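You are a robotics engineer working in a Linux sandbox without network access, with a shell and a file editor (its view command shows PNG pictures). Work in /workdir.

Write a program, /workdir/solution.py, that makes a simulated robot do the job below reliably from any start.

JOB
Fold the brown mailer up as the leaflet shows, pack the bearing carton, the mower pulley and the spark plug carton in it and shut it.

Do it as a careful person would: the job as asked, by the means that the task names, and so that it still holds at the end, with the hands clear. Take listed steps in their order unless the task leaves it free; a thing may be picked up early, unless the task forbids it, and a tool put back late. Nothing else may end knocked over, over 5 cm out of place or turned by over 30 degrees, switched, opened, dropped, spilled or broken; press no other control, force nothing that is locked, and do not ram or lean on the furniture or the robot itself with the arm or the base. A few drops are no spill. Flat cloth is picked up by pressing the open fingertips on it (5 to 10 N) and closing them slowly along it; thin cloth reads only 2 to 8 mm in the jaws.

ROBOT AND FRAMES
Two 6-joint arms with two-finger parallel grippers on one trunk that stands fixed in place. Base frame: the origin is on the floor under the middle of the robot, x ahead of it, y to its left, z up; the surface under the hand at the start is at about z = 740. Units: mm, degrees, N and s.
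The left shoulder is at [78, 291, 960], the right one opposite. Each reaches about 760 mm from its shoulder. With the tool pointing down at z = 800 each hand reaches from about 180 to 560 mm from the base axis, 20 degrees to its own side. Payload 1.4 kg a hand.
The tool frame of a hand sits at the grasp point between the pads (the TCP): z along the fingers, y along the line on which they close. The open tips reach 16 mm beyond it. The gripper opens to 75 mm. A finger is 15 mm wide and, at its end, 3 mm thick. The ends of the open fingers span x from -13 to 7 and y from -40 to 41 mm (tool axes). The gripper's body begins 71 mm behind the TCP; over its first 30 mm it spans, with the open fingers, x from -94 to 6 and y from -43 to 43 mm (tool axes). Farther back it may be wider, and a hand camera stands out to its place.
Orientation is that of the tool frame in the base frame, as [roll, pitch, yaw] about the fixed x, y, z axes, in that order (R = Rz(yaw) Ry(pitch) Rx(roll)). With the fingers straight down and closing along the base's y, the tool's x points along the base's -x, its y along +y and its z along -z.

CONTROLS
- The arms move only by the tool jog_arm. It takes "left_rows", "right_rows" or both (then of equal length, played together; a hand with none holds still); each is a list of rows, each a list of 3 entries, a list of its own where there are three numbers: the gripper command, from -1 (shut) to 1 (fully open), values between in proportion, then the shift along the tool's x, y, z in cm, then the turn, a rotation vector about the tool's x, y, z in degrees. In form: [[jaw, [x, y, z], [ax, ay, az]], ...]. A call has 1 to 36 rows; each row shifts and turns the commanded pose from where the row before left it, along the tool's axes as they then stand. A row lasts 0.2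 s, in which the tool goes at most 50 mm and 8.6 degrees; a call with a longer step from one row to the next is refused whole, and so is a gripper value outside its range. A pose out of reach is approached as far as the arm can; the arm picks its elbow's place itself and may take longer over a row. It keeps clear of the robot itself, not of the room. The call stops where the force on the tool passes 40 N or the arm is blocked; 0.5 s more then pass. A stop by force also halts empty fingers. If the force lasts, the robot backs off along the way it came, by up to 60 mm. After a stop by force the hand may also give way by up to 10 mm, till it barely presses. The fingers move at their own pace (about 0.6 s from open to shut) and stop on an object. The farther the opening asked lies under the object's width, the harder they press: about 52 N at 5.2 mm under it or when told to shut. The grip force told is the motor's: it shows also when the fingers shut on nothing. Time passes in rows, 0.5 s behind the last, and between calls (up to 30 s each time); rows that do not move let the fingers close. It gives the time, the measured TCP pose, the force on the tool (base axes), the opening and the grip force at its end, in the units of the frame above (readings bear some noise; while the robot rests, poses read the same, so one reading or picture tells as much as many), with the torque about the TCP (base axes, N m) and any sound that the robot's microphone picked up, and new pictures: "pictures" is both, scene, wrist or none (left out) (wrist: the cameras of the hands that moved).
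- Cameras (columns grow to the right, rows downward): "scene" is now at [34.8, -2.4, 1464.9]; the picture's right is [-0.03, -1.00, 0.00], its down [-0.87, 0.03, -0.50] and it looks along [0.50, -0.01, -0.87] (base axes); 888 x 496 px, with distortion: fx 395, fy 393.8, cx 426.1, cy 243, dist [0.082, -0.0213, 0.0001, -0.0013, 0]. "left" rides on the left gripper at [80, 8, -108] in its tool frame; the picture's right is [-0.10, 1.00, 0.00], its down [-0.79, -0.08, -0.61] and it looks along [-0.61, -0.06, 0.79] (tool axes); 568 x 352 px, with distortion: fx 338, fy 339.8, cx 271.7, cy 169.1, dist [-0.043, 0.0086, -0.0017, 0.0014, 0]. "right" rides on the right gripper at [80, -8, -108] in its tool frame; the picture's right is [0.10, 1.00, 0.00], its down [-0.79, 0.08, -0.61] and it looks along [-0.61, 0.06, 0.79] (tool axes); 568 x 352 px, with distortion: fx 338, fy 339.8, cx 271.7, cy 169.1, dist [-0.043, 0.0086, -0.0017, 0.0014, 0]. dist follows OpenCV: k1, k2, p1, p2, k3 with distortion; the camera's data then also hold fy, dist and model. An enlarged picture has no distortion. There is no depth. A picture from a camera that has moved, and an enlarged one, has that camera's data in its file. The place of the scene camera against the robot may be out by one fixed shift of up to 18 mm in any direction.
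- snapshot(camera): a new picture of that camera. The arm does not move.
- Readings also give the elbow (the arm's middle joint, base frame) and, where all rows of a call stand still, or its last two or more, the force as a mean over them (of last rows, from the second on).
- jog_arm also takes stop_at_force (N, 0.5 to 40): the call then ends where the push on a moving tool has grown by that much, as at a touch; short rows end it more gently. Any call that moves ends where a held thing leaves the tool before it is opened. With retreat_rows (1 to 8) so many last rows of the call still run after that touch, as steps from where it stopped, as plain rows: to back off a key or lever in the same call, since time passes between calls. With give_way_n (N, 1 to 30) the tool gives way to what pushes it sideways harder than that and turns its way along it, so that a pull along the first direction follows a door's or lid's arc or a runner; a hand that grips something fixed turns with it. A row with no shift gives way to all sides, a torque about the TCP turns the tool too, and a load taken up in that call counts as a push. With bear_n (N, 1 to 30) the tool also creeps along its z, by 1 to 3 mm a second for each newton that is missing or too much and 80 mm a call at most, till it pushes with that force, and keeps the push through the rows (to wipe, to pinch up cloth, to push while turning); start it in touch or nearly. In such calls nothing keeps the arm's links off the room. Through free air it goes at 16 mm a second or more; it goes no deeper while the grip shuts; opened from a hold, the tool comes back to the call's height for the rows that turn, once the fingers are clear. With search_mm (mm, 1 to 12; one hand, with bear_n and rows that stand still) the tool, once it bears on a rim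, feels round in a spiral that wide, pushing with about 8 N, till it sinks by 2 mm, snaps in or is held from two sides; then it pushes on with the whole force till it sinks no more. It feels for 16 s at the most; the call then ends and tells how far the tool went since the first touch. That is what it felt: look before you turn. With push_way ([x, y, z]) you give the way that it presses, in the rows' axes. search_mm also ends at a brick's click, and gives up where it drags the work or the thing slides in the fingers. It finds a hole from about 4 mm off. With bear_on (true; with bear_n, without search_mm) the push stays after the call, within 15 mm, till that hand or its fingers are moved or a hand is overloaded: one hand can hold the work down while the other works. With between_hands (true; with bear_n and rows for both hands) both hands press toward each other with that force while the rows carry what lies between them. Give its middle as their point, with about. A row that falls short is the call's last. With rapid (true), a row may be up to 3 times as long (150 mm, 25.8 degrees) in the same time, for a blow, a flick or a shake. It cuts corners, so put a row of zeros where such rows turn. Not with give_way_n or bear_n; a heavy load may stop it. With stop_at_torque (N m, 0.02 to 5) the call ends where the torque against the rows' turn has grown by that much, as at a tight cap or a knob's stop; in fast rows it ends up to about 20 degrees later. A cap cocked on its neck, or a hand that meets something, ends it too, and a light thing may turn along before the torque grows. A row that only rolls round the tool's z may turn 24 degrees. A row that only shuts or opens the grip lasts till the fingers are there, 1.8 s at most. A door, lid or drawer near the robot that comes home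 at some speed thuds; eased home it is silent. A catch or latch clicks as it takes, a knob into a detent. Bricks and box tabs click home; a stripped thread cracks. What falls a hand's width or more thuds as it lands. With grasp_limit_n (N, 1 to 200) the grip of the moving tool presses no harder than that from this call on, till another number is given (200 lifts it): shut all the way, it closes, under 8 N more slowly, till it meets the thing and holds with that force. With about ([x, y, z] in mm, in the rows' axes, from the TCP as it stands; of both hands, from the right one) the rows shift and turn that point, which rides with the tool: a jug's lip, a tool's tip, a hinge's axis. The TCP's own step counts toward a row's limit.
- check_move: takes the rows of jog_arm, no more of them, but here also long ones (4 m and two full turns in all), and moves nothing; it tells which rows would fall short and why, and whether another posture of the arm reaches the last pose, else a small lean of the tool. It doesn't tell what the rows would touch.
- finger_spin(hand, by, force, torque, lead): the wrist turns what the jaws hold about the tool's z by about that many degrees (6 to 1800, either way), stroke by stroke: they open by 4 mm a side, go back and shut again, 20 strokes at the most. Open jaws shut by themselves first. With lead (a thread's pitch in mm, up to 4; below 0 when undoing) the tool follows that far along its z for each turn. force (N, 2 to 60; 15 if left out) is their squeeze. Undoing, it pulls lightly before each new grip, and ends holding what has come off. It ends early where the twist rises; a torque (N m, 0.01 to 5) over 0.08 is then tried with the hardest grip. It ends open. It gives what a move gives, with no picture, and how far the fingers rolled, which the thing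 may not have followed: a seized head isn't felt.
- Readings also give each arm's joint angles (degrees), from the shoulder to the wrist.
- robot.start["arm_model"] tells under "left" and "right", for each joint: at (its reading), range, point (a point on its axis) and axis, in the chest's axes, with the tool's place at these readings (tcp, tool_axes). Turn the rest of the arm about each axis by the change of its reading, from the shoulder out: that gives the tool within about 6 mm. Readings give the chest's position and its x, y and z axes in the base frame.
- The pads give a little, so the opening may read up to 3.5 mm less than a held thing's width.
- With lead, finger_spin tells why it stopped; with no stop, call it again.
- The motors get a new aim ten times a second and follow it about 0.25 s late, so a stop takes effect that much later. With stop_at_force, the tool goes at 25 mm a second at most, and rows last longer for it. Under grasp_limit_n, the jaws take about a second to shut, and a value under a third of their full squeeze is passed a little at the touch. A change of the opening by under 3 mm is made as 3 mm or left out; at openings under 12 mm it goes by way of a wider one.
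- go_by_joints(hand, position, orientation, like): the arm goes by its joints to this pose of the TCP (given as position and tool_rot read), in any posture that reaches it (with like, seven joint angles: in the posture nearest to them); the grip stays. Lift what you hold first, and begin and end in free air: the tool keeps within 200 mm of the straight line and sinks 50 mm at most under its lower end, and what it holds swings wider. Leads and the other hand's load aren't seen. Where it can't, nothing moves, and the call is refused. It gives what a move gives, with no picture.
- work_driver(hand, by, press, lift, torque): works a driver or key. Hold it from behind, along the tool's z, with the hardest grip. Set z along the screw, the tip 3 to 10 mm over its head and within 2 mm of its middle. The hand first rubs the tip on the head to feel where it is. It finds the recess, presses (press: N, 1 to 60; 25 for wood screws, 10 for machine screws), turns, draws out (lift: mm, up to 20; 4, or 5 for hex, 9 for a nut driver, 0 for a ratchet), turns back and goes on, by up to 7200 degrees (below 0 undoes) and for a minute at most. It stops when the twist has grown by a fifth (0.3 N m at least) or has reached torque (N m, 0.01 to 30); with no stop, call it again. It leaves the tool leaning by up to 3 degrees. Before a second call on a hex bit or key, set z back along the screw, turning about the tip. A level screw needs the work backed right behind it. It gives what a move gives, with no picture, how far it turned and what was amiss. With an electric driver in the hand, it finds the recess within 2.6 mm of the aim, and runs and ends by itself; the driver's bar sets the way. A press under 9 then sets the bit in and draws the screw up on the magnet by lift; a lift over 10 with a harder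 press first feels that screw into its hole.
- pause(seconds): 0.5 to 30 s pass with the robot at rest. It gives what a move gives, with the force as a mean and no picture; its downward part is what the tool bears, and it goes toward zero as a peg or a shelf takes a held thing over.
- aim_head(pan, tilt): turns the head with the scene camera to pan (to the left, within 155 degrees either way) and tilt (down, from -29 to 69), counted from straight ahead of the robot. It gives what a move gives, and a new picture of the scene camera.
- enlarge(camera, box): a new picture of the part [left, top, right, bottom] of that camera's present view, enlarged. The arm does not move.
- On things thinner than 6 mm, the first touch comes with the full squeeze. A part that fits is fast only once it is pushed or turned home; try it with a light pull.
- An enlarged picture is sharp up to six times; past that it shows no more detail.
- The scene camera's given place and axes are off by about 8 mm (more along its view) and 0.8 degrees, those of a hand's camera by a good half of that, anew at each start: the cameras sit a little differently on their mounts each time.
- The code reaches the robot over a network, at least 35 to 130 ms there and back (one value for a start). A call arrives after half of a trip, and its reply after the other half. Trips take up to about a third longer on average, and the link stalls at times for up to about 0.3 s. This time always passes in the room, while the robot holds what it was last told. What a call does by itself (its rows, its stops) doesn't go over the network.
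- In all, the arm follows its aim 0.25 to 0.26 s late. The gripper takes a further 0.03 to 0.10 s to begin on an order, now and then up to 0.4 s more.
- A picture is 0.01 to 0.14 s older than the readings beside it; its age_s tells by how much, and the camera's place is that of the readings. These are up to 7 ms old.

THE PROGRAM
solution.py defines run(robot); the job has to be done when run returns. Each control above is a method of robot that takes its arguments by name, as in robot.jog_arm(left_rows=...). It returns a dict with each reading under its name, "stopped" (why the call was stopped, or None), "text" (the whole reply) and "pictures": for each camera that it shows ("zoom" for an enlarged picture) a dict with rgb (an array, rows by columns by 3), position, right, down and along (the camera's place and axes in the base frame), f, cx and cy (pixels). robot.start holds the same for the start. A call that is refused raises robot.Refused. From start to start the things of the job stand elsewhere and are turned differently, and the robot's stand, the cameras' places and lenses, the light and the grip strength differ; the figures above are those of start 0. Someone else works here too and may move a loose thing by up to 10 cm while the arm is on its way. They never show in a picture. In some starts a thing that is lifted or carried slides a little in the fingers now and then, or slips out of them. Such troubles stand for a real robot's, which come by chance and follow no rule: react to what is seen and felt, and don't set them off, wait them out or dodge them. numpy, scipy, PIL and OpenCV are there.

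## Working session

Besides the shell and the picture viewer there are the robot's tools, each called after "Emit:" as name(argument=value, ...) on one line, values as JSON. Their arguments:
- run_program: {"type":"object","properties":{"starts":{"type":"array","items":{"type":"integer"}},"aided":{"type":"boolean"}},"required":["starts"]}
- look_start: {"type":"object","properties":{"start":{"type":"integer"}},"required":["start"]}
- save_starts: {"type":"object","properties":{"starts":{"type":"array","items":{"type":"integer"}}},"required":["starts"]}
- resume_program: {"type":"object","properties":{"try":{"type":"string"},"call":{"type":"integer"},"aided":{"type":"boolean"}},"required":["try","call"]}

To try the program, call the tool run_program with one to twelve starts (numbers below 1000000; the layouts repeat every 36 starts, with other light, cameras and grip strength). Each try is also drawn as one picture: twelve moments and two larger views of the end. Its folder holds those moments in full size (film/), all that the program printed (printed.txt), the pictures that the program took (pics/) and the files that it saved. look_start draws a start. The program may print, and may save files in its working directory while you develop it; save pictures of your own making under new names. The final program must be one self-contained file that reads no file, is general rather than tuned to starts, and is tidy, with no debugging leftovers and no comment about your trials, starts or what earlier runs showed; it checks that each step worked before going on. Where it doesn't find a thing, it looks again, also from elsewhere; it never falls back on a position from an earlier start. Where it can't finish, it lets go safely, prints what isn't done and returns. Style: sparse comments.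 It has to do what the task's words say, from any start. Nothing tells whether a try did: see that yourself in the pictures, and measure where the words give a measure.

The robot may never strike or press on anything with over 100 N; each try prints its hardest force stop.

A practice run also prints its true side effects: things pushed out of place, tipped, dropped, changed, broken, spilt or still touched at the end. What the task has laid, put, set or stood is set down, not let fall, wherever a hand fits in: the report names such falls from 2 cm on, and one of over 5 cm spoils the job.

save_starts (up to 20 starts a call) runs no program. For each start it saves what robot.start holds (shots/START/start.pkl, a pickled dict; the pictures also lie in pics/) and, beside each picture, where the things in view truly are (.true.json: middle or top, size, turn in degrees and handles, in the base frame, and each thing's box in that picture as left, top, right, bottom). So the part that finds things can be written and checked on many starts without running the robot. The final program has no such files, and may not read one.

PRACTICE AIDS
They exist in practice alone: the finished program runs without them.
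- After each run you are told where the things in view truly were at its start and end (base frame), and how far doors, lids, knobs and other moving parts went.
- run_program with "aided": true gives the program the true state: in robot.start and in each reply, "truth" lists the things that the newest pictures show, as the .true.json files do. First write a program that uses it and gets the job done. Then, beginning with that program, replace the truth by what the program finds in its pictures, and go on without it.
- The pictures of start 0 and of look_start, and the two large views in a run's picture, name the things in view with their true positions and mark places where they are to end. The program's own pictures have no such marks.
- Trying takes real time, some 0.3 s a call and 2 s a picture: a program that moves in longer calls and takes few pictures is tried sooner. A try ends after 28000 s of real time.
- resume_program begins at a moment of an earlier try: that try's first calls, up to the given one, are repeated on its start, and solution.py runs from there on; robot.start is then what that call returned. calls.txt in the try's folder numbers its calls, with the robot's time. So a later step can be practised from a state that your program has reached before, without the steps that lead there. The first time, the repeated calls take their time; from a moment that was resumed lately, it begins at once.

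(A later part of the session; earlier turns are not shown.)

```bash
cd /workdir; cat src/see.py src/dbg.py src/m2.py src/m3.py
```

```text
# ---------------------------------------------------------------- sight

CELL = 4.0
GRID = np.stack(np.meshgrid(np.arange(0, 1000, CELL), np.arange(-800, 800, CELL), indexing='ij'), -1)


def ramp(x, low, high):
    return np.clip((x - low) / (high - low), 0, 1)


def sample(image, pixels):
    flat = pixels.reshape(-1, 2).astype(np.float32)
    flat = np.r_[flat, np.zeros((256 - len(flat) % 256, 2), np.float32)].reshape(-1, 256, 2)
    return cv2.remap(image, flat, None, cv2.INTER_LINEAR).ravel()[:pixels.size // 2].reshape(pixels.shape[:-1])


class View:
    """A picture without distortion, its camera, and what each pixel looks like."""

    def __init__(self, picture):
        axes = np.c_[picture['right'], picture['down'], picture['along']]
        self.pose = pose(picture['position'], Rotation.from_matrix(axes).as_matrix())
        self.focus = np.array([picture['f'], picture.get('fy', picture['f'])])
        self.centre = np.array([picture['cx'], picture['cy']])
        K = np.diag([*self.focus, 1.0])
        K[:2, 2] = self.centre
        self.rgb = cv2.undistort(picture['rgb'], K, np.array(picture.get('dist', np.zeros(5)), float))
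        r, g, b = cv2.split(np.log(cv2.GaussianBlur(self.rgb.astype(np.float32), (0, 0), 0.7) + 8))
        # Colours are told by how they differ from the green table's, whatever the light.
        green = (r - g < 0.02) & (g - b > 0.05) & (g > 3.9)
        usual = [np.median(c[green]) for c in (r - g, g - b, g)] if green.sum() > 2000 else [-0.07, 0.19, 4.8]
        red, yellow, light = self.red, self.yellow, self.light = r - g - usual[0], g - b - usual[1], g - usual[2]
        self.golden = ramp(yellow - red, 0.25, 0.4) * ramp(light, -1.2, -0.8)
        self.blue = ramp(yellow, -0.3, -0.45)
        self.pale = np.maximum(ramp(yellow - 0.3 * red, -0.08, -0.14) * ramp(light, -0.8, -0.4),
                               ramp(light, 0.4, 0.55) * ramp(yellow, 0.0, -0.05))
        self.table = ramp(red, 0.2, 0.06) * ramp(yellow, -0.2, -0.1) * ramp(light, -1.7, -1.3) * (1 - self.golden)
        self.card = (ramp(red, 0.06, 0.2) * ramp(yellow - np.maximum(0, 0.6 * red - 0.15), -0.04, 0.05)
                     * ramp(yellow - red, 0.35, 0.25) * ramp(light, -1.4, -1.0))
        self.behind = np.maximum(self.table, ramp(light, 0.2, 0.35) * ramp(yellow, 0.06, 0.0))

    def showing(self, name):
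        """How much each pixel looks like the named thing, and like what lies round it."""
        near_blue = cv2.dilate(cv2.blur(self.blue, (3, 3)), np.ones((int(self.focus[0] / 20),) * 2))
        own = {SPARK: self.golden, BEARING: np.maximum(self.blue, self.pale * near_blue),
               PULLEY: self.pale * (1 - near_blue)}[name]
        return own, np.maximum(self.table, self.card) * (1 - own)

    def project(self, points, camera=None):
        p = apply(inv(self.pose if camera is None else camera), points)
        return p[..., :2] / np.maximum(p[..., 2:], 15) * self.focus + self.centre

    def from_above(self, image, z=TABLE):
        return sample(image, self.project(np.dstack([GRID, np.full(GRID.shape[:2], z)])))

    def cast(self, points, z=TABLE):
        """Where points seem to lie on the level z, in cells of the grid."""
        eye = self.pose[:3, 3]
        return ((eye + (points - eye) * (z - eye[2]) / (points[:, 2:] - eye[2]))[:, :2] - GRID[0, 0])[:, ::-1] / CELL


def dotted(outline, step=5.0):
    corners = np.array(outline, float)
    return np.concatenate([np.linspace(a, b, int(norm(b - a) / step) + 2)[:-1]
                           for a, b in zip(corners, np.roll(corners, -1, 0))])


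def slab(outline, heights, step=5.0):
    dots = dotted(outline, step)
    return np.array([np.c_[dots, np.full(len(dots), w)] for w in heights])


RIMS = {name: slab(panel[3], (0.0, 3.0)) for name, panel in PANELS.items()}
CUTS = np.cumsum([len(ring) for rings in RIMS.values() for ring in rings])[:-1]


def prism(outline, height):
    rings = slab(outline, np.linspace(0, height, 5), 2.5)
    return rings.reshape(-1, 3), np.arange(1, 5) * rings.shape[1]


def oblong(a, b):
    return [(-a, -b), (a, -b), (a, b), (-a, b)]


SPARK, BEARING, PULLEY = 'spark plug carton', 'bearing carton', 'mower pulley'
SHAPES = {SPARK: prism(oblong(42, 15), 18), BEARING: prism(oblong(27, 27), 16),
          PULLEY: prism([(27 * cosd(a), 27 * sind(a)) for a in range(0, 360, 15)], 16)}
ALIKE = {SPARK: 180, BEARING: 90, PULLEY: 10}


def rims(folds):
    """Dots round both faces of all panels, in the mailer's frame."""
    return np.concatenate([apply(place(name, folds), rings).reshape(-1, 3) for name, rings in RIMS.items()])


def shadow(dots, cuts, shape):
    mask = np.zeros(shape, np.uint8)
    for ring in np.split(np.int32(np.clip(dots, -5000, 5000) * 8), cuts):
        cv2.fillPoly(mask, [ring], 1, shift=3)
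    return mask


def stencil(dots, cuts, band):
    """+1 inside the outline and -1 in a band round it, and the cell of its corner."""
    corner = np.floor(dots.min(0)) - band - 1
    mask = shadow(dots - corner, cuts, tuple(np.int32(dots.max(0) - corner)[::-1] + band + 2))
    wide = cv2.dilate(mask, cv2.getStructuringElement(cv2.MORPH_ELLIPSE, (2 * band + 1,) * 2))
    return np.float32(2.0 * mask - wide), corner


def search(view, image, dots, cuts, start, turns, reach, band=5, z=TABLE):
    """The pose near start at which the outline of dots covers most of image, and how well (up to 1)."""
    above, best = view.from_above(image, z), (start, -1.0)
    for turn in turns:
        T = start @ pose([0, 0, 0], rz(turn))
        kernel, corner = stencil(view.cast(apply(T, dots), z), cuts, band)
        score = cv2.filter2D(above, -1, kernel, anchor=(0, 0), borderType=cv2.BORDER_CONSTANT) / np.abs(kernel).sum()
        shift = GRID - GRID[0, 0] - corner[::-1] * CELL
        score[(np.abs(shift) > reach).any(-1)] = -1
        cell = np.unravel_index(score.argmax(), score.shape)
        if score[cell] > best[1]:
            best = pose([*shift[cell], 0]) @ T, float(score[cell])
    return best


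def match(inner, outer, dots, cuts, reach):
    """Pairs dots on the drawn outline with edges from inner to outer: (which, normals, places, dots in sight)."""
    mask = np.float32(shadow(dots, cuts, inner.shape))
    way = np.concatenate([np.roll(ring, -1, 0) - np.roll(ring, 1, 0) for ring in np.split(dots, cuts)])
    normal = way[:, ::-1] * [1, -1] / (np.linalg.norm(way, axis=1, keepdims=True) + 1e-6)
    side = sample(mask, dots - 1.6 * normal) - sample(mask, dots + 1.6 * normal)
    normal *= np.sign(side)[:, None]
    framed = (dots > 4).all(1) & (dots < np.array(mask.shape[::-1]) - 5).all(1)
    index = np.flatnonzero((np.abs(side) > 0.75) & framed & (sample(mask, dots + 5 * normal) < 0.1))
    steps = np.arange(-reach - 5, reach + 5.1, 0.5)
    line = dots[index, None] + steps[:, None] * normal[index, None]
    a, b = sample(inner, line).cumsum(1), sample(outer, line).cumsum(1)
    score = (a[:, 10:-10] - a[:, :-20] + b[:, 20:] - b[:, 10:-10]) / 20
    best = np.argmax(score - 0.15 * np.abs(steps[10:-10]) / reach, 1)
    good = (score[np.arange(len(index)), best] > 0.68) & (best > 0) & (best < score.shape[1] - 1)
    places = (dots[index] * normal[index]).sum(1) + steps[10 + best] + 0.25
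    in_sight = (a + b)[:, -1] > 0.6 * len(steps)
    return index[good], normal[index][good], places[good], (good | in_sight).sum()


def align(images, draw, cuts, spread, reaches=(24, 16, 10, 6, 4, 3)):
    """The x for which draw(x), dots for each (inner, outer) image, lies on the edges, and the share that does."""
    spread = np.asarray(spread, float)
    x = np.zeros(len(spread))
    for reach in reaches:
        pairs = [match(*image, dots, cuts, reach) for image, dots in zip(images, draw(x))]

        def miss(x):
            return np.concatenate([(dots[i] * n).sum(1) - p for dots, (i, n, p, _) in zip(draw(x), pairs)])
        first = miss(x)
        J = np.array([(miss(x + d) - first) / 0.1 for d in np.eye(len(x)) * 0.1]).T
        step = np.zeros(len(x))
        for soft in reach / np.array([1, 2, 3, 3, 3]):
            weight = 0.1 / (1 + ((first + J @ step) / soft) ** 2) ** 2 / max(soft / 2, 1)
            step = -np.linalg.solve(J.T * weight @ J + np.diag(spread ** -2), J.T * weight @ first + x / spread ** 2)
        x = x + step
    return x, (np.abs(miss(x)) < 2).sum() / max(len(draw(x)[0]) / 20, sum(p[3] for p in pairs))


def spot(view, name, near=None, reach=130):
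    """The likeliest pose of a thing, anywhere or near a pose, and how well it fits."""
    own, around = view.showing(name)
    start, reach = (on_table(450, 0, 0), [300, 640]) if near is None else (near, reach)
    return search(view, own - around, *SHAPES[name], start, range(0, ALIKE[name], 10), reach, 3)


def trace(view, name, T):
    """A thing's pose, made to fit its edges, and the share of them that do."""
    dots, cuts = SHAPES[name]

    def moved(x):
        return T @ pose([*x[:2], 0], rz(x[2]))
    x, share = align([view.showing(name)], lambda x: [view.project(apply(moved(x), dots))], cuts,
                     [10, 10, 10], np.array([8, 6, 4, 3]) * max(1, view.focus[0] / 900))
    return moved(x), share


def fingertips(views):
    """Pixels of the two open fingertips, which stay dark in all of a hand's pictures."""
    _, labels, stats, _ = cv2.connectedComponentsWithStats(np.uint8(np.max([v.rgb.max(2) for v in views], 0) < 100))
    dark, middle, tips = (stats[:, 4] > 3000)[labels] & (labels > 0), int(views[0].centre[0]), []
    for left in (middle - 135, middle + 30):
        rows, columns = np.nonzero(dark[70:, left:left + 105])
        if not len(rows):
            raise Failed('the hand cameras do not show the fingers')
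        top = rows < rows.min() + 3
        tips.append([left + columns[top].mean(), 68.5 + rows[top].mean()])
    return np.array(tips)


def calibrate(scene, shots, M):
    """Fits the flat blank's pose, the scene camera, and each hand's camera and joint offsets to all pictures.

    shots[hand] lists (view, joint readings, tool reading).
    """
    ends, flat, mounts = np.array([[3.3, -39.3, 16], [3.3, 39.3, 16]]), rims({}), {}
    for h in HANDS:
        views = [s[0] for s in shots[h]]
        nominal = inv(shots[h][0][2]) @ views[0].pose
        nominal[:3, 3] = np.mean([(inv(T) @ v.pose)[:3, 3] for v, _, T in shots[h]], 0)
        tips = fingertips(views)
        fit = least_squares(lambda x: (views[0].project(ends, nominal @ pose(x)) - tips).ravel(), np.zeros(3))
        mounts[h] = nominal @ pose(fit.x)

    def unpack(x):
        hands = {h: (y[:6], pose(y[6:9]) @ about(TIP, rotv(y[9:])) @ mounts[h]) for h, y in zip(HANDS, x[9:].reshape(2, 12))}
        return M @ pose([*x[:2], 0], rz(x[2])), nudge(x[3:9]), hands

    def draw(x):
        blank, fix, hands = unpack(x)
        dots = apply(blank, flat)
        return [scene.project(dots, scene.pose @ fix)] + [
            v.project(dots, forward(h, q + hands[h][0] + sag(q)) @ hands[h][1]) for h in HANDS for v, q, _ in shots[h]]
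    views = [scene] + [s[0] for h in HANDS for s in shots[h]]
    spread = [30, 30, 3, 12, 12, 16, 0.8, 0.8, 0.8] + 2 * [1, 1, 1.2, 3, 3, 4, 0.4, 0.4, 0.4, 0.5, 0.5, 0.5]
    x, share = align([(v.card, v.behind) for v in views], draw, CUTS, spread, (50, 40, 30, 20, 12, 8, 5, 4))
    return *unpack(x), share


import pickle
np.set_printoptions(precision=1,suppress=True,linewidth=200)
LOG=[];LAST={};TRUE={}
NM={'front wall':'front','back wall':'back','lid':'lid','tuck flap':'tuck'}
for _s in HANDS:NM.update({_s+' front ear':_s+' front ear',_s+' back ear':_s+' back ear',_s+' lid wing':_s+' wing',_s+' outer wall':_s+' outer',_s+' wall top':_s+' top',_s+' inner wall':_s+' inner'})
_call=Arms.call
def _logged(s,name,**k):
    r=_call(s,name,**k)
    x=[l for l in r['text'].split('\n') if l and not l.startswith(('left_','right_','clock','chest','head pan','stops so far')) and 'cx and cy' not in l and 'joints allow' not in l and l!='taken' and name not in('enlarge','aim_head')]
    if x:print(' >>',' | '.join(x).replace('out of reach, approached as far as the arm can','OOR').replace('; the commanded pose is now the measured one','').replace(' (1 is at the shoulder)','')[:130])
    for t in r.get('truth',[]):TRUE[t['name'].replace('brown mailer ','')]=t
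    LOG.append(dict(name=name,clock=s.reply['clock'],pose={h:s.pose(h) for h in HANDS},width={h:s.width(h) for h in HANDS},truth=dict(TRUE),M=getattr(s,'M',None),folds=dict(getattr(s,'folds',{}))))
    return r
Arms.call=_logged
def true_pose():
    m=TRUE['brown mailer'];return on_table(*m['centre'][:2],m['yaw'])
def true_folds():return {NM[n]:t['now'] for n,t in TRUE.items() if n in NM}
def short(n):return ''.join(w[0] for w in n.split()) if ' ' in n else n
def I(a):return ','.join('%.0f'%x for x in a).replace('-0','0')
def note(s,tag,hands='',shot=True):
    aided=bool(TRUE)
    if shot and aided:s.call('snapshot',camera='scene')
    o='%s #%d %.0fs'%(tag,len(LOG)+N0,s.reply['clock']);M=s.M
    if aided:
        m=TRUE['brown mailer'];D=inv(M)@GAUGE[0]@true_pose();o+=' (%s/%d)'%(I([*D[:2,3],m['centre'][2]-741,yaw_of(D)]),m['tilt'])
    for h in HANDS:
        if h[0] in hands:o+=' %s[%s e%s w%.0f]'%(h[0].upper(),I(apply(inv(M),s.tip(h))),I(M[:3,:3].T@apply(s.pose(h)-s.aim(h),TIP)),s.width(h))
    for n,a in sorted(true_folds().items()):
        if abs(LAST.get(n,0)-a)>=2.5:LAST[n]=a;o+=' %s=%.0f'%(short(n),a)
    print(o);STATES[len(LOG)+N0]=s.reply['clock'],pickle.dumps({k:v for k,v in s.__dict__.items() if k not in('robot','reply','wide')})
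    pickle.dump((LOG,STATES),open('log.pkl','wb'))
GAUGE=[np.eye(4)]
def gauge(s):
    if TRUE:s.call('snapshot',camera='scene');GAUGE[0]=s.gauge=s.M@inv(true_pose())
def seen(s,M,folds,share,free=()):
    if 'brown mailer' not in TRUE:return print('  saw',I([*M[:2,3],yaw_of(M)]),'%.2f'%share,*['%s=%.0f'%(short(n),folds[n]) for n in free])
    D=inv(GAUGE[0]@true_pose())@M;F=true_folds()
    print('  saw',I([*M[:2,3],yaw_of(M)]),'e'+I([*D[:2,3],yaw_of(D)]),'%.2f'%share,*['%s=%.0f/%.0f'%(short(n),folds[n],F.get(n,-99)) for n in free])
def resume(robot):
    global N0
    import zlib
    r=robot.pause(seconds=.5);robot.start.update({k:v for k,v in r.items() if k!='clock'});g=Job(robot);N0,S=SAVED[min(SAVED,key=lambda c:abs(c-robot.start['clock']))];N0+=1
    g.__dict__.update(pickle.loads(zlib.decompress(S)));GAUGE[0]=getattr(g,'gauge',np.eye(4));g.n0=N0-1
    g.wide=View(g.call('snapshot',camera='scene')['pictures']['scene']);return g
STATES={};N0=0
Arms.note=note;Arms.seen=seen
def run(robot):
    g=Job(robot);g.calibrate();gauge(g)
    try:
        g.clear_table();print('edge',g.edge,'foot',g.foot);g.note('clear')
        g.bring(min(360,g.foot-335));g.note('square')
        g.raise_wall('back');g.press_wall('back');g.look('back');g.note('back')
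    except Failed as e:print('FAILED',e);g.note('end')
def lift(g,N,s=1):
    pad=lambda u,w:finger(u,s*93,w,12,0,-37.5)
    def lifting(h,a):return g.pushing(h,pad(105+62.5*cosd(a),62.5*sind(a)+1),[-N*cosd(a)-1.5*sind(a),0,1.5*cosd(a)-N*sind(a)],-37.5)
    g.approach(HANDS,[pad(183,70),pad(183,20)],75)
    def o(t):
        g.note(t);print('    ',*[I(apply(inv(g.M)@g.pose(h),TIP+[0,37.5 if h=='left' else -37.5,0]))+' F'+I(g.reply[h+'_ft_force']) for h in HANDS])
    g.move(g.both([pad(180,-4)]),mm=7);o('down')
    g.move({h:g.pushing(h,pad(167.5,-4),[-N,0,0],-37.5) for h in HANDS},mm=7);o('push')
    for A in((0,5),(10,15),(20,25),(30,35,40),(45,50,55)):g.move({h:[lifting(h,a) for a in A] for h in HANDS},mm=7);o(str(A[-1]))
    g.move(g.both([pad(149,46),pad(183,45),pad(183,60)]),mm=10);g.note('set')
def run(robot):
    g=resume(robot)
    if g.n0==92:lift(g,8)
    if g.n0==62:lift(g,12)
    if g.n0==88:
        for force in(8,14):
            g.look();P=apply(g.M,[[-215,30,3],[215,0,3]]);tr={'left':np.linspace(P[0],P[0]+[-80,35,0],9),'right':np.linspace(P[1],P[1],9)}
            poses={h:pointing(h,t)[0] for h,t in tr.items()}
            g.travel({h:[up(70)@P[0],up(16)@P[0]] for h,P in poses.items()},0)
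            g.move({h:[P[0],loaded(h,P[0],DOWN*force)] for h,P in poses.items()},mm=8);g.note('press','lr');print(g.reply['left_ft_force'])
            for i in(2,4,6,8):
                g.move({h:loaded(h,P[i],force*(DOWN+capped(tr[h][1]-tr[h][0],.33))) for h,P in poses.items()},mm=12);g.note('d','lr');print(g.reply['left_ft_force'])
            g.move({h:[P[-1],up(70)@P[-1]] for h,P in poses.items()},mm=12)
```

```bash
cd /workdir; cat src/job.py
```

```text
# ---------------------------------------------------------------- poses, for the right hand in the mailer's frame

FRONT = np.array([0.0, -1, 0])
OUTWARD = np.array([1.0, 0, 0])
DOWN = np.array([0.0, 0, -1])
HOME = on_table(380, 0, -90)
WORKTOP = np.array([[x, y, TABLE] for x in (180, 780) for y in (-570, 570)])


def leaning(lean, tilt):
    """The fingers' direction for a hand that leans outward and tilts towards the front."""
    return np.array([-sind(lean) * cosd(tilt), sind(tilt), -cosd(lean) * cosd(tilt)])


def finger(u, v, w, lean=0.0, tilt=25.0, offset=0.0, camera=FRONT):
    return tool([u, v, w], leaning(lean, tilt), camera, offset)


def edgewise(name, folds, u, v, slant, offset=0.0, w=1.5):
    """Jaws round a panel from its side, the hand turned by slant towards the lid."""
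    along, camera = [-cosd(slant), -sind(slant), 0], np.array([sind(slant), -cosd(slant), 0])
    return place(name, folds) @ tool([u, v, w], along, camera, offset)


def pointing(hand, track):
    """Poses that lead a fingertip along points of the base frame, and how easy they are for the arm."""
    options = []
    for roll in (-75, 75, -45, 45, 0):
        poses = []
        for p in track:
            out = np.array([p[0] - 60, p[1] - (300 if hand == 'left' else -300), 0])
            lean = np.interp(norm(out), [230, 420, 700], [0, 15, 55])
            poses.append(tool(p, out / norm(out) * sind(lean) + DOWN * cosd(lean), rz(roll) @ -out))
        options.append((poses, min(ease(hand, T) for T in poses)))
    return max(options, key=lambda option: option[1])


def beside(p, a, b):
    """Distance from p to the stretch from a to b."""
    return norm(p - a - (b - a) * np.clip((p - a) @ (b - a) / max(norm(b - a) ** 2, 1e-6), 0, 1))


# ---------------------------------------------------------------- the job

class Job(Arms):

    def __init__(self, robot):
        super().__init__(robot)
        self.fix, self.mounts = np.eye(4), {}
        self.M, self.folds = HOME, {}

    def at(self, hand, T):
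        return self.M @ sided(hand, T)

    def pushing(self, hand, T, force, offset=0.0):
        """The command for pose T with a force (u, v, w) at the fingertips or beside them."""
        s = 1 if hand == 'right' else -1
        return loaded(hand, self.at(hand, T), self.M[:3, :3] @ np.multiply(force, [s, 1, 1]), TIP + [0, s * offset, 0])

    def both(self, poses, hands=HANDS):
        return {h: [self.at(h, T) for T in poses] for h in hands}

    def park(self, hands=HANDS, u=300, v=-40, jaws=None):
        self.travel({h: HOME @ sided(h, finger(u, v, 190, 10, 10)) for h in hands}, jaws, settle=False)

    # ------------------------------------------------------------ looking

    def view(self, points, border=12):
        """An enlarged scene picture that holds the points."""
        pixels = self.wide.project(points, self.wide.pose @ self.fix)
        low = np.maximum(pixels.min(0) - border, 0)
        high = np.minimum(pixels.max(0) + border, self.wide.card.shape[::-1])
        view = View(self.call('enlarge', camera='scene', box=[*map(int, low), *map(int, high)])['pictures']['zoom'])
        view.pose = view.pose @ self.fix
        return view

    def fit(self, view, M, folds, free):
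        def unpack(x):
            return M @ pose([*x[:2], 0], rz(x[2])), {**folds, **{n: folds.get(n, 0) + a for n, a in zip(free, x[3:])}}

        def draw(x):
            T, angles = unpack(x)
            return [view.project(apply(T, rims(angles)))]
        x, share = align([(view.card, view.behind)], draw, CUTS, [40, 40, 15, *free.values()])
        return *unpack(x), share

    def look(self, *creases):
        """Finds the mailer again and measures the creases named. Returns how far it has moved."""
        dots, start = rims(self.folds), self.M
        for turns in (None, range(-30, 31, 5), range(0, 360, 5)):
            if turns:
                view = self.view(WORKTOP)
                start, _ = search(view, view.card - view.behind, dots, CUTS, self.M, turns, 200)
            M, folds, share = self.fit(self.view(apply(start, dots), 20), start, self.folds, dict.fromkeys(creases, 12))
            self.seen(M, folds, share, creases)  #D
            if share > 0.6:
                moved = np.abs(apply(M - self.M, dots)).max()
                self.M, self.folds = M, folds
                return moved
        raise Failed('the mailer was lost from sight')

    def approach(self, hands, stops, jaws, *creases):
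        """Goes through poses in the mailer's frame, and again if the mailer is not where it was."""
        for _ in range(3):
            self.travel(self.both(stops, hands), jaws)
            if self.look(*creases) < 8:
                return
            stops = [up(25) @ stops[-1], stops[-1]]

    def find_blank(self):
        for u, tilt in ((440, 60), (500, 66), (500, 54)):
            self.park(u=u, v=-80, jaws=75)
            self.wide = View(self.call('aim_head', pan=0, tilt=tilt)['pictures']['scene'])
            M, score = search(self.wide, self.wide.card - self.wide.behind, rims({}), CUTS, HOME, range(0, 360, 5), 320)
            view = self.view(apply(M, rims({})))
            self.M, _, share = self.fit(view, M, {}, {})
            if score > 0.6 and share > 0.3:
                return view
        raise Failed('the flat mailer was not found')

    def calibrate(self):
        """The hands look at the flat blank from several postures, which shows where they truly are."""
        for _ in range(3):
            self.fix, self.zero = np.eye(4), {h: np.zeros(6) for h in HANDS}
            scene, shots = self.find_blank(), {h: [] for h in HANDS}
            centre = apply(self.M, [0, 50, 0])
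            N = on_table(np.clip(centre[0] - 50, 360, 420), np.clip(centre[1], -70, 70), -90)
            for T in (finger(150, -40, 130, 10, 0), finger(150, 60, 65, 12, 0), finger(185, -70, 60, 42, 0),
                      finger(170, 0, 90, 58, 15), finger(120, 0, 100, 0, 27),
                      finger(130, 0, 110, 15, 5, camera=OUTWARD), finger(200, 0, 80, 30, 25, camera=OUTWARD)):
                self.travel({h: N @ sided(h, T) for h in HANDS}, settle=False)
                for h in HANDS:
                    shots[h].append((self.hand_view(h), self.angles(h), self.reading(h)))
            self.park(u=440, v=-80)
            again, _, share = self.fit(self.view(apply(self.M, rims({}))), self.M, {}, {})
            if share > 0.3 and gap(again, self.M)[0] < 2.5 and gap(again, self.M)[1] < 1:
                self.M, self.fix, hands, share = calibrate(scene, shots, self.M)
                self.zero, self.mounts = ({h: hands[h][k] for h in HANDS} for k in (0, 1))
                print('cal %.2f' % share, *self.zero.values(), self.fix[:3, 3])  #D
                if share > 0.5:
                    return
        raise Failed('the cameras could not be matched with the hands')

    def hand_view(self, hand):
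        return View(self.call('snapshot', camera=hand)['pictures'][hand])

    def survey(self):
        """Finds the table's front edge, the leaflet's foot and the places that have bare table round them."""
        view = self.view(WORKTOP)
        x, y = GRID[..., 0], GRID[..., 1]
        table = view.from_above(view.table) > 0.5
        self.edge = x[(table & (np.abs(y) < 450)).sum(1) > 80].min()
        white = cv2.morphologyEx(np.uint8(view.from_above(view.pale) > 0.5), cv2.MORPH_OPEN, np.ones((3, 20)))
        self.foot = x[(white > 0) & (x > 560) & (np.abs(y) < 260)].min(initial=800)
        top = cv2.morphologyEx(np.uint8(table), cv2.MORPH_CLOSE, np.ones((25, 25)))
        self.room = cv2.distanceTransform(top, cv2.DIST_L2, 3) * CELL

    def find(self, name):
        for u in (None, 440, 520):
            if u:
                self.park(u=u, v=-80)
            view = self.view(WORKTOP)
            T, score = spot(view, name)
            if score > 0.4:
                return trace(view, name, T)[0]
        raise Failed(f'the {name} was not found')

    # ------------------------------------------------------------ making room

    def slide(self, tracks, force):
        """Presses closed fingertips on what lies under the first points and draws it along the rest."""
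        poses = {h: pointing(h, track)[0] for h, track in tracks.items()}
        self.travel({h: [up(70) @ P[0], up(16) @ P[0]] for h, P in poses.items()}, 0)
        paths = {}
        for h, P in poses.items():
            ways = np.diff(tracks[h], axis=0)
            pull = [force * (DOWN + capped(way, 0.33)) for way in ways]
            paths[h] = ([up(8) @ P[0], P[0]] + [loaded(h, P[0], DOWN * force * k) for k in (0.3, 0.6, 1)]
                        + [loaded(h, T, F) for T, F in zip(P[1:], pull)]
                        + [loaded(h, P[-1], pull[-1] * k) for k in (1, 0.6, 0.3, 0)] + [up(z) @ P[-1] for z in (15, 40, 70)])
        self.play({h: [(T, 0) for T in path] for h, path in paths.items()})

    def aside(self, name, things):
        """Draws a thing to a free place at the side, out of the hands' way."""
        start = things[name][:3, 3] + [0, 0, 17]
        hand, others = HANDS[int(start[1] < 0)], [T[:3, 3] for n, T in things.items() if n != name]
        spots = [np.array([x, y * np.sign(start[1]), start[2]]) for x in range(290, 560, 20) for y in range(400, 520, 10)]

        def cost(p):
            room = self.room[tuple(np.int32((p[:2] - GRID[0, 0]) / CELL))]
            crowd = sum(max(0, 125 - norm(q - p)) + max(0, 80 - beside(q, start, p)) for q in others)
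            return norm(p - start) + 8 * max(0, 465 - abs(p[1])) + 30 * max(0, 62 - room) + 15 * crowd
        goal = min(spots, key=cost)
        self.slide({hand: np.linspace(start, goal, int(norm(goal - start) / 16) + 2)}, 5)

    def clear_table(self):
        self.survey()
        for _ in range(8):
            things = {name: self.find(name) for name in SHAPES}
            print('  things', *[I(T[:2, 3]) for T in things.values()])  #D
            near = [n for n, T in things.items() if abs(T[1, 3]) < 425 or not 260 < T[0, 3] < 590]
            if not near:
                return
            self.aside(max(near, key=lambda n: abs(things[n][1, 3])), things)
            self.park(u=440, v=-80)

    def drag(self, goal):
        """Two fingertips draw the mailer towards the goal, clear of the leaflet."""
        dots, lying = rims(self.folds), not self.folds
        limit = max(self.foot - 12, apply(self.M, dots)[:, 0].max())
        points = [(215, 0), (215, 40), (215, -40), (142, 40), (142, -40)]
        points += [(140, 98), (140, -98), (70, -100), (122, 208), (62, 295)] if lying else []
        points = np.array([[s * u, v, 3] for u, v in points for s in (1, -1)])
        middle, turn = np.array([0, 60, 0]), wrap(yaw_of(goal) - yaw_of(self.M))
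        for most in (50, 35, 20, 8):
            step = np.clip(turn, -most, most)
            shift = apply(goal - self.M, middle)
            poses = []
            for t in np.linspace(0, 1, int(max(norm(shift) / 12, abs(step) / 3)) + 2):
                T = pose(t * shift) @ self.M @ about(middle, rz(t * step))
                poses.append(pose([min(0, limit - apply(T, dots)[:, 0].max()), 0, 0]) @ T)
            tracks = np.array([apply(T, points) for T in poses]).swapaxes(0, 1)
            tracks = [t for t in tracks if t[:, 0].min() > self.edge + 15]
            reached = [[t for t in tracks if pointing(h, t[[0, len(t) // 2, -1]])[1] > 5] for h in HANDS]
            pairs = [((a - b)[:, 1].min() - 0.3 * np.abs(a + b)[:, 1].max(), a, b) for a in reached[0] for b in reached[1]]
            width, left, right = max(pairs, key=lambda pair: pair[0], default=(0, 0, 0))
            if width > 200 - 2 * (50 - most):
                return self.slide({'left': left, 'right': right}, 8)
        raise Failed('the mailer cannot be reached')

    def bring(self, x, *creases):
        """Brings the mailer in front of the robot, its lid to the far side."""
        goal = on_table(x, 0, -90)
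        for _ in range(10):
            self.look(*creases)
            if abs(self.M[0, 3] - x) < 12 and abs(self.M[1, 3]) < 20 and gap(self.M, goal)[1] < 3.5:
                return
            self.drag(goal)
        raise Failed('the mailer could not be turned')

    # ------------------------------------------------------------ front and back walls

    def hold_side(self, hand):
        """One fingertip pins the flat side panel to the table."""
        self.travel(self.both([finger(215, 0, 90, 30, 15), finger(215, 0, 18, 30, 15)], [hand]), 0, settle=False)
        self.move({hand: self.pushing(hand, finger(215, 0, 3, 30, 15), 10 * DOWN)}, mm=9, deg=3)

    def free_side(self, hand):
        self.move(self.both([finger(215, 0, 3, 30, 15), finger(215, 0, 70, 30, 15)], [hand]), mm=18, deg=4)

    def lift_ears(self, s, depth):
        """Each hand leans a pad on the edge of an ear and takes it up by friction."""
        def pad(u, w):
            return finger(u, s * 93, w, 12, 0, -37.5)

        def lifting(h, a):
            force = [-8 * cosd(a) - 1.5 * sind(a), 0, 1.5 * cosd(a) - 8 * sind(a)]
            return self.pushing(h, pad(105 + 62.5 * cosd(a), 62.5 * sind(a) + 1), force, -37.5)
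        self.approach(HANDS, [pad(183, 70), pad(183, 20)], 75)
        self.move({h: [self.at(h, pad(180, -depth)), self.pushing(h, pad(167.5, -depth), [-8, 0, 0], -37.5)]
                   + [lifting(h, a) for a in range(0, 61, 5)] for h in HANDS}, mm=7)
        self.note('lifted', 'lr')  #D
        self.move(self.both([pad(149, 46), pad(183, 45), pad(183, 60)]), mm=10)

    def raise_wall(self, wall):
        """Both hands pinch the wall's ears and fold it over as far as their wrists go."""
        s, first, second, over = (1, 8, 28, 365) if wall == 'back' else (-1, 25, 40, 440)
        ears = [f'{h} {wall} ear' for h in HANDS]

        def ear(angle, bend, slant, offset=0.0):
            return edgewise(ears[1], {wall: angle, ears[1]: bend}, 140, s * 104.5, s * slant, offset)

        def raised(a):
            bend = np.interp(a, [45, 70, 90, 110, 138], [40, 22, 2, -5, -12])
            return up(np.interp(a, [45, 70, 105, 138], [0, 12, 12, 0])) @ ear(a, bend, second)

        def scoop(u, w):
            return finger(u, s * 104, w, 40, 0, -37.5)
        self.lift_ears(s, 4)
        self.folds.update(dict.fromkeys(ears, 15))
        self.approach(HANDS, [scoop(190, 25)], 75, *ears)
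        self.note('set', 'lr')  #D
        self.move(self.both([scoop(185, 4), scoop(152, 4), ear(0, 40, first, -37.5)]), mm=8)
        self.play({h: [(self.at(h, ear(0, 40, first, -k / 2)), k) for k in (64, 52, 41, 30, 20, 11, 0, 0, 0, 0)]
                   for h in HANDS})
        self.note('pinch', 'lr')  #D
        self.move(self.both([ear(a, 40, first) for a in np.linspace(5, 42, 9)]))
        for h in HANDS:
            self.grip([h], 11)
            self.move(self.both([ear(42, 40, f) for f in np.linspace(first, second, 6)], [h]))
            self.grip([h], rows=4)
        self.note('regrip', 'lr')  #D
        self.move(self.both([raised(a) for a in range(45, 86, 5)]))
        self.M = on_table(over, 0, -90)
        self.move(self.both([raised(85)]), mm=15)
        self.move(self.both([raised(a) for a in np.linspace(90, 138, 11)]))
        self.folds.update({wall: 136, **dict.fromkeys(ears, -10)})
        self.note('over', 'lr')  #D

    def press_wall(self, wall):
        """The right hand takes over from the pinches and presses the wall flat, so that it stays upright."""
        s = 1 if wall == 'back' else -1

        def on_wall(a, clear=0.0):
            tilt = np.interp(a, [112, 140], [-18, -8]) if s > 0 else 18
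            return finger(*apply(place(wall, {wall: a}), [50, s * 114.5, -clear]), 18, tilt, camera=OUTWARD)

        def pressing(a, force):
            return self.pushing('right', on_wall(a), force * np.array([0, -s * 0.3 * sind(a), -1]))
        self.grip(['right'], 20)
        self.move({'right': self.aim('right') @ back(50)}, mm=15)
        self.travel(self.both([finger(210, s * 60, 130, 25, 5, camera=OUTWARD), up(60) @ on_wall(136, 15), on_wall(136, 15)],
                              ['right']), 0)
        self.look(wall)
        self.note('one hand', 'lr')  #D
        self.move({'right': [self.at('right', on_wall(self.folds[wall])), pressing(140, 9)]}, mm=7)
        self.note('on wall', 'lr')  #D
        self.grip(['left'], 20)
        self.move({'left': self.aim('left') @ back(50)}, mm=15)
        self.note('let go', 'r')  #D
        self.hold_side('left')
        self.move({'right': [pressing(a, 11) for a in np.linspace(144, 177, 8)]})
        self.wait(4)
        self.note('flat', 'r')  #D
        self.move({'right': [pressing(a, np.interp(a, [115, 170], [0, 7])) for a in np.linspace(170, 110, 16)]})
        self.move(self.both([on_wall(100, 8), up(70) @ on_wall(100, 15)], ['right']), mm=15)
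        self.folds.update({wall: 98, **{f'{h} {wall} ear': 0 for h in HANDS}})
        self.note('up')  #D
        self.travel(self.both([finger(220, s * 60, 130, 25, 5, camera=OUTWARD)], ['right']), settle=False)
        self.free_side('left')

    def turn_ear(self, hand, wall):
        """Pinches an ear and folds it far enough for it to stay square to its wall."""
        s, slant, most = (1, 35, 147) if wall == 'back' else (-1, -106, 152)

        def ear(a):
            return edgewise(f'right {wall} ear', {wall: 91, f'right {wall} ear': a}, 149, s * (66.5 + 38), slant)
        start = 0 if s > 0 else 12
        self.hold_side(other(hand))
        self.approach([hand], [up(40) @ ear(start) @ back(65), ear(start) @ back(45)], 40, wall)
        self.move(self.both([ear(start)], [hand]), mm=12)
        self.grip([hand], rows=4)
        self.note('ear', hand[0])  #D
        self.move(self.both([ear(a) for a in np.linspace(start, most, 24)], [hand]))
        self.note('turned', hand[0])  #D
        self.wait(15)
        self.move(self.both([ear(a) for a in np.linspace(most, 88, 11)], [hand]))
        self.grip([hand], 24)
        self.move(self.both([ear(88) @ back(55), up(40) @ ear(88) @ back(55)], [hand]), mm=15)
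        self.folds.update({wall: 90, f'{hand} {wall} ear': 86})
        self.free_side(other(hand))
        self.note('in')  #D
```

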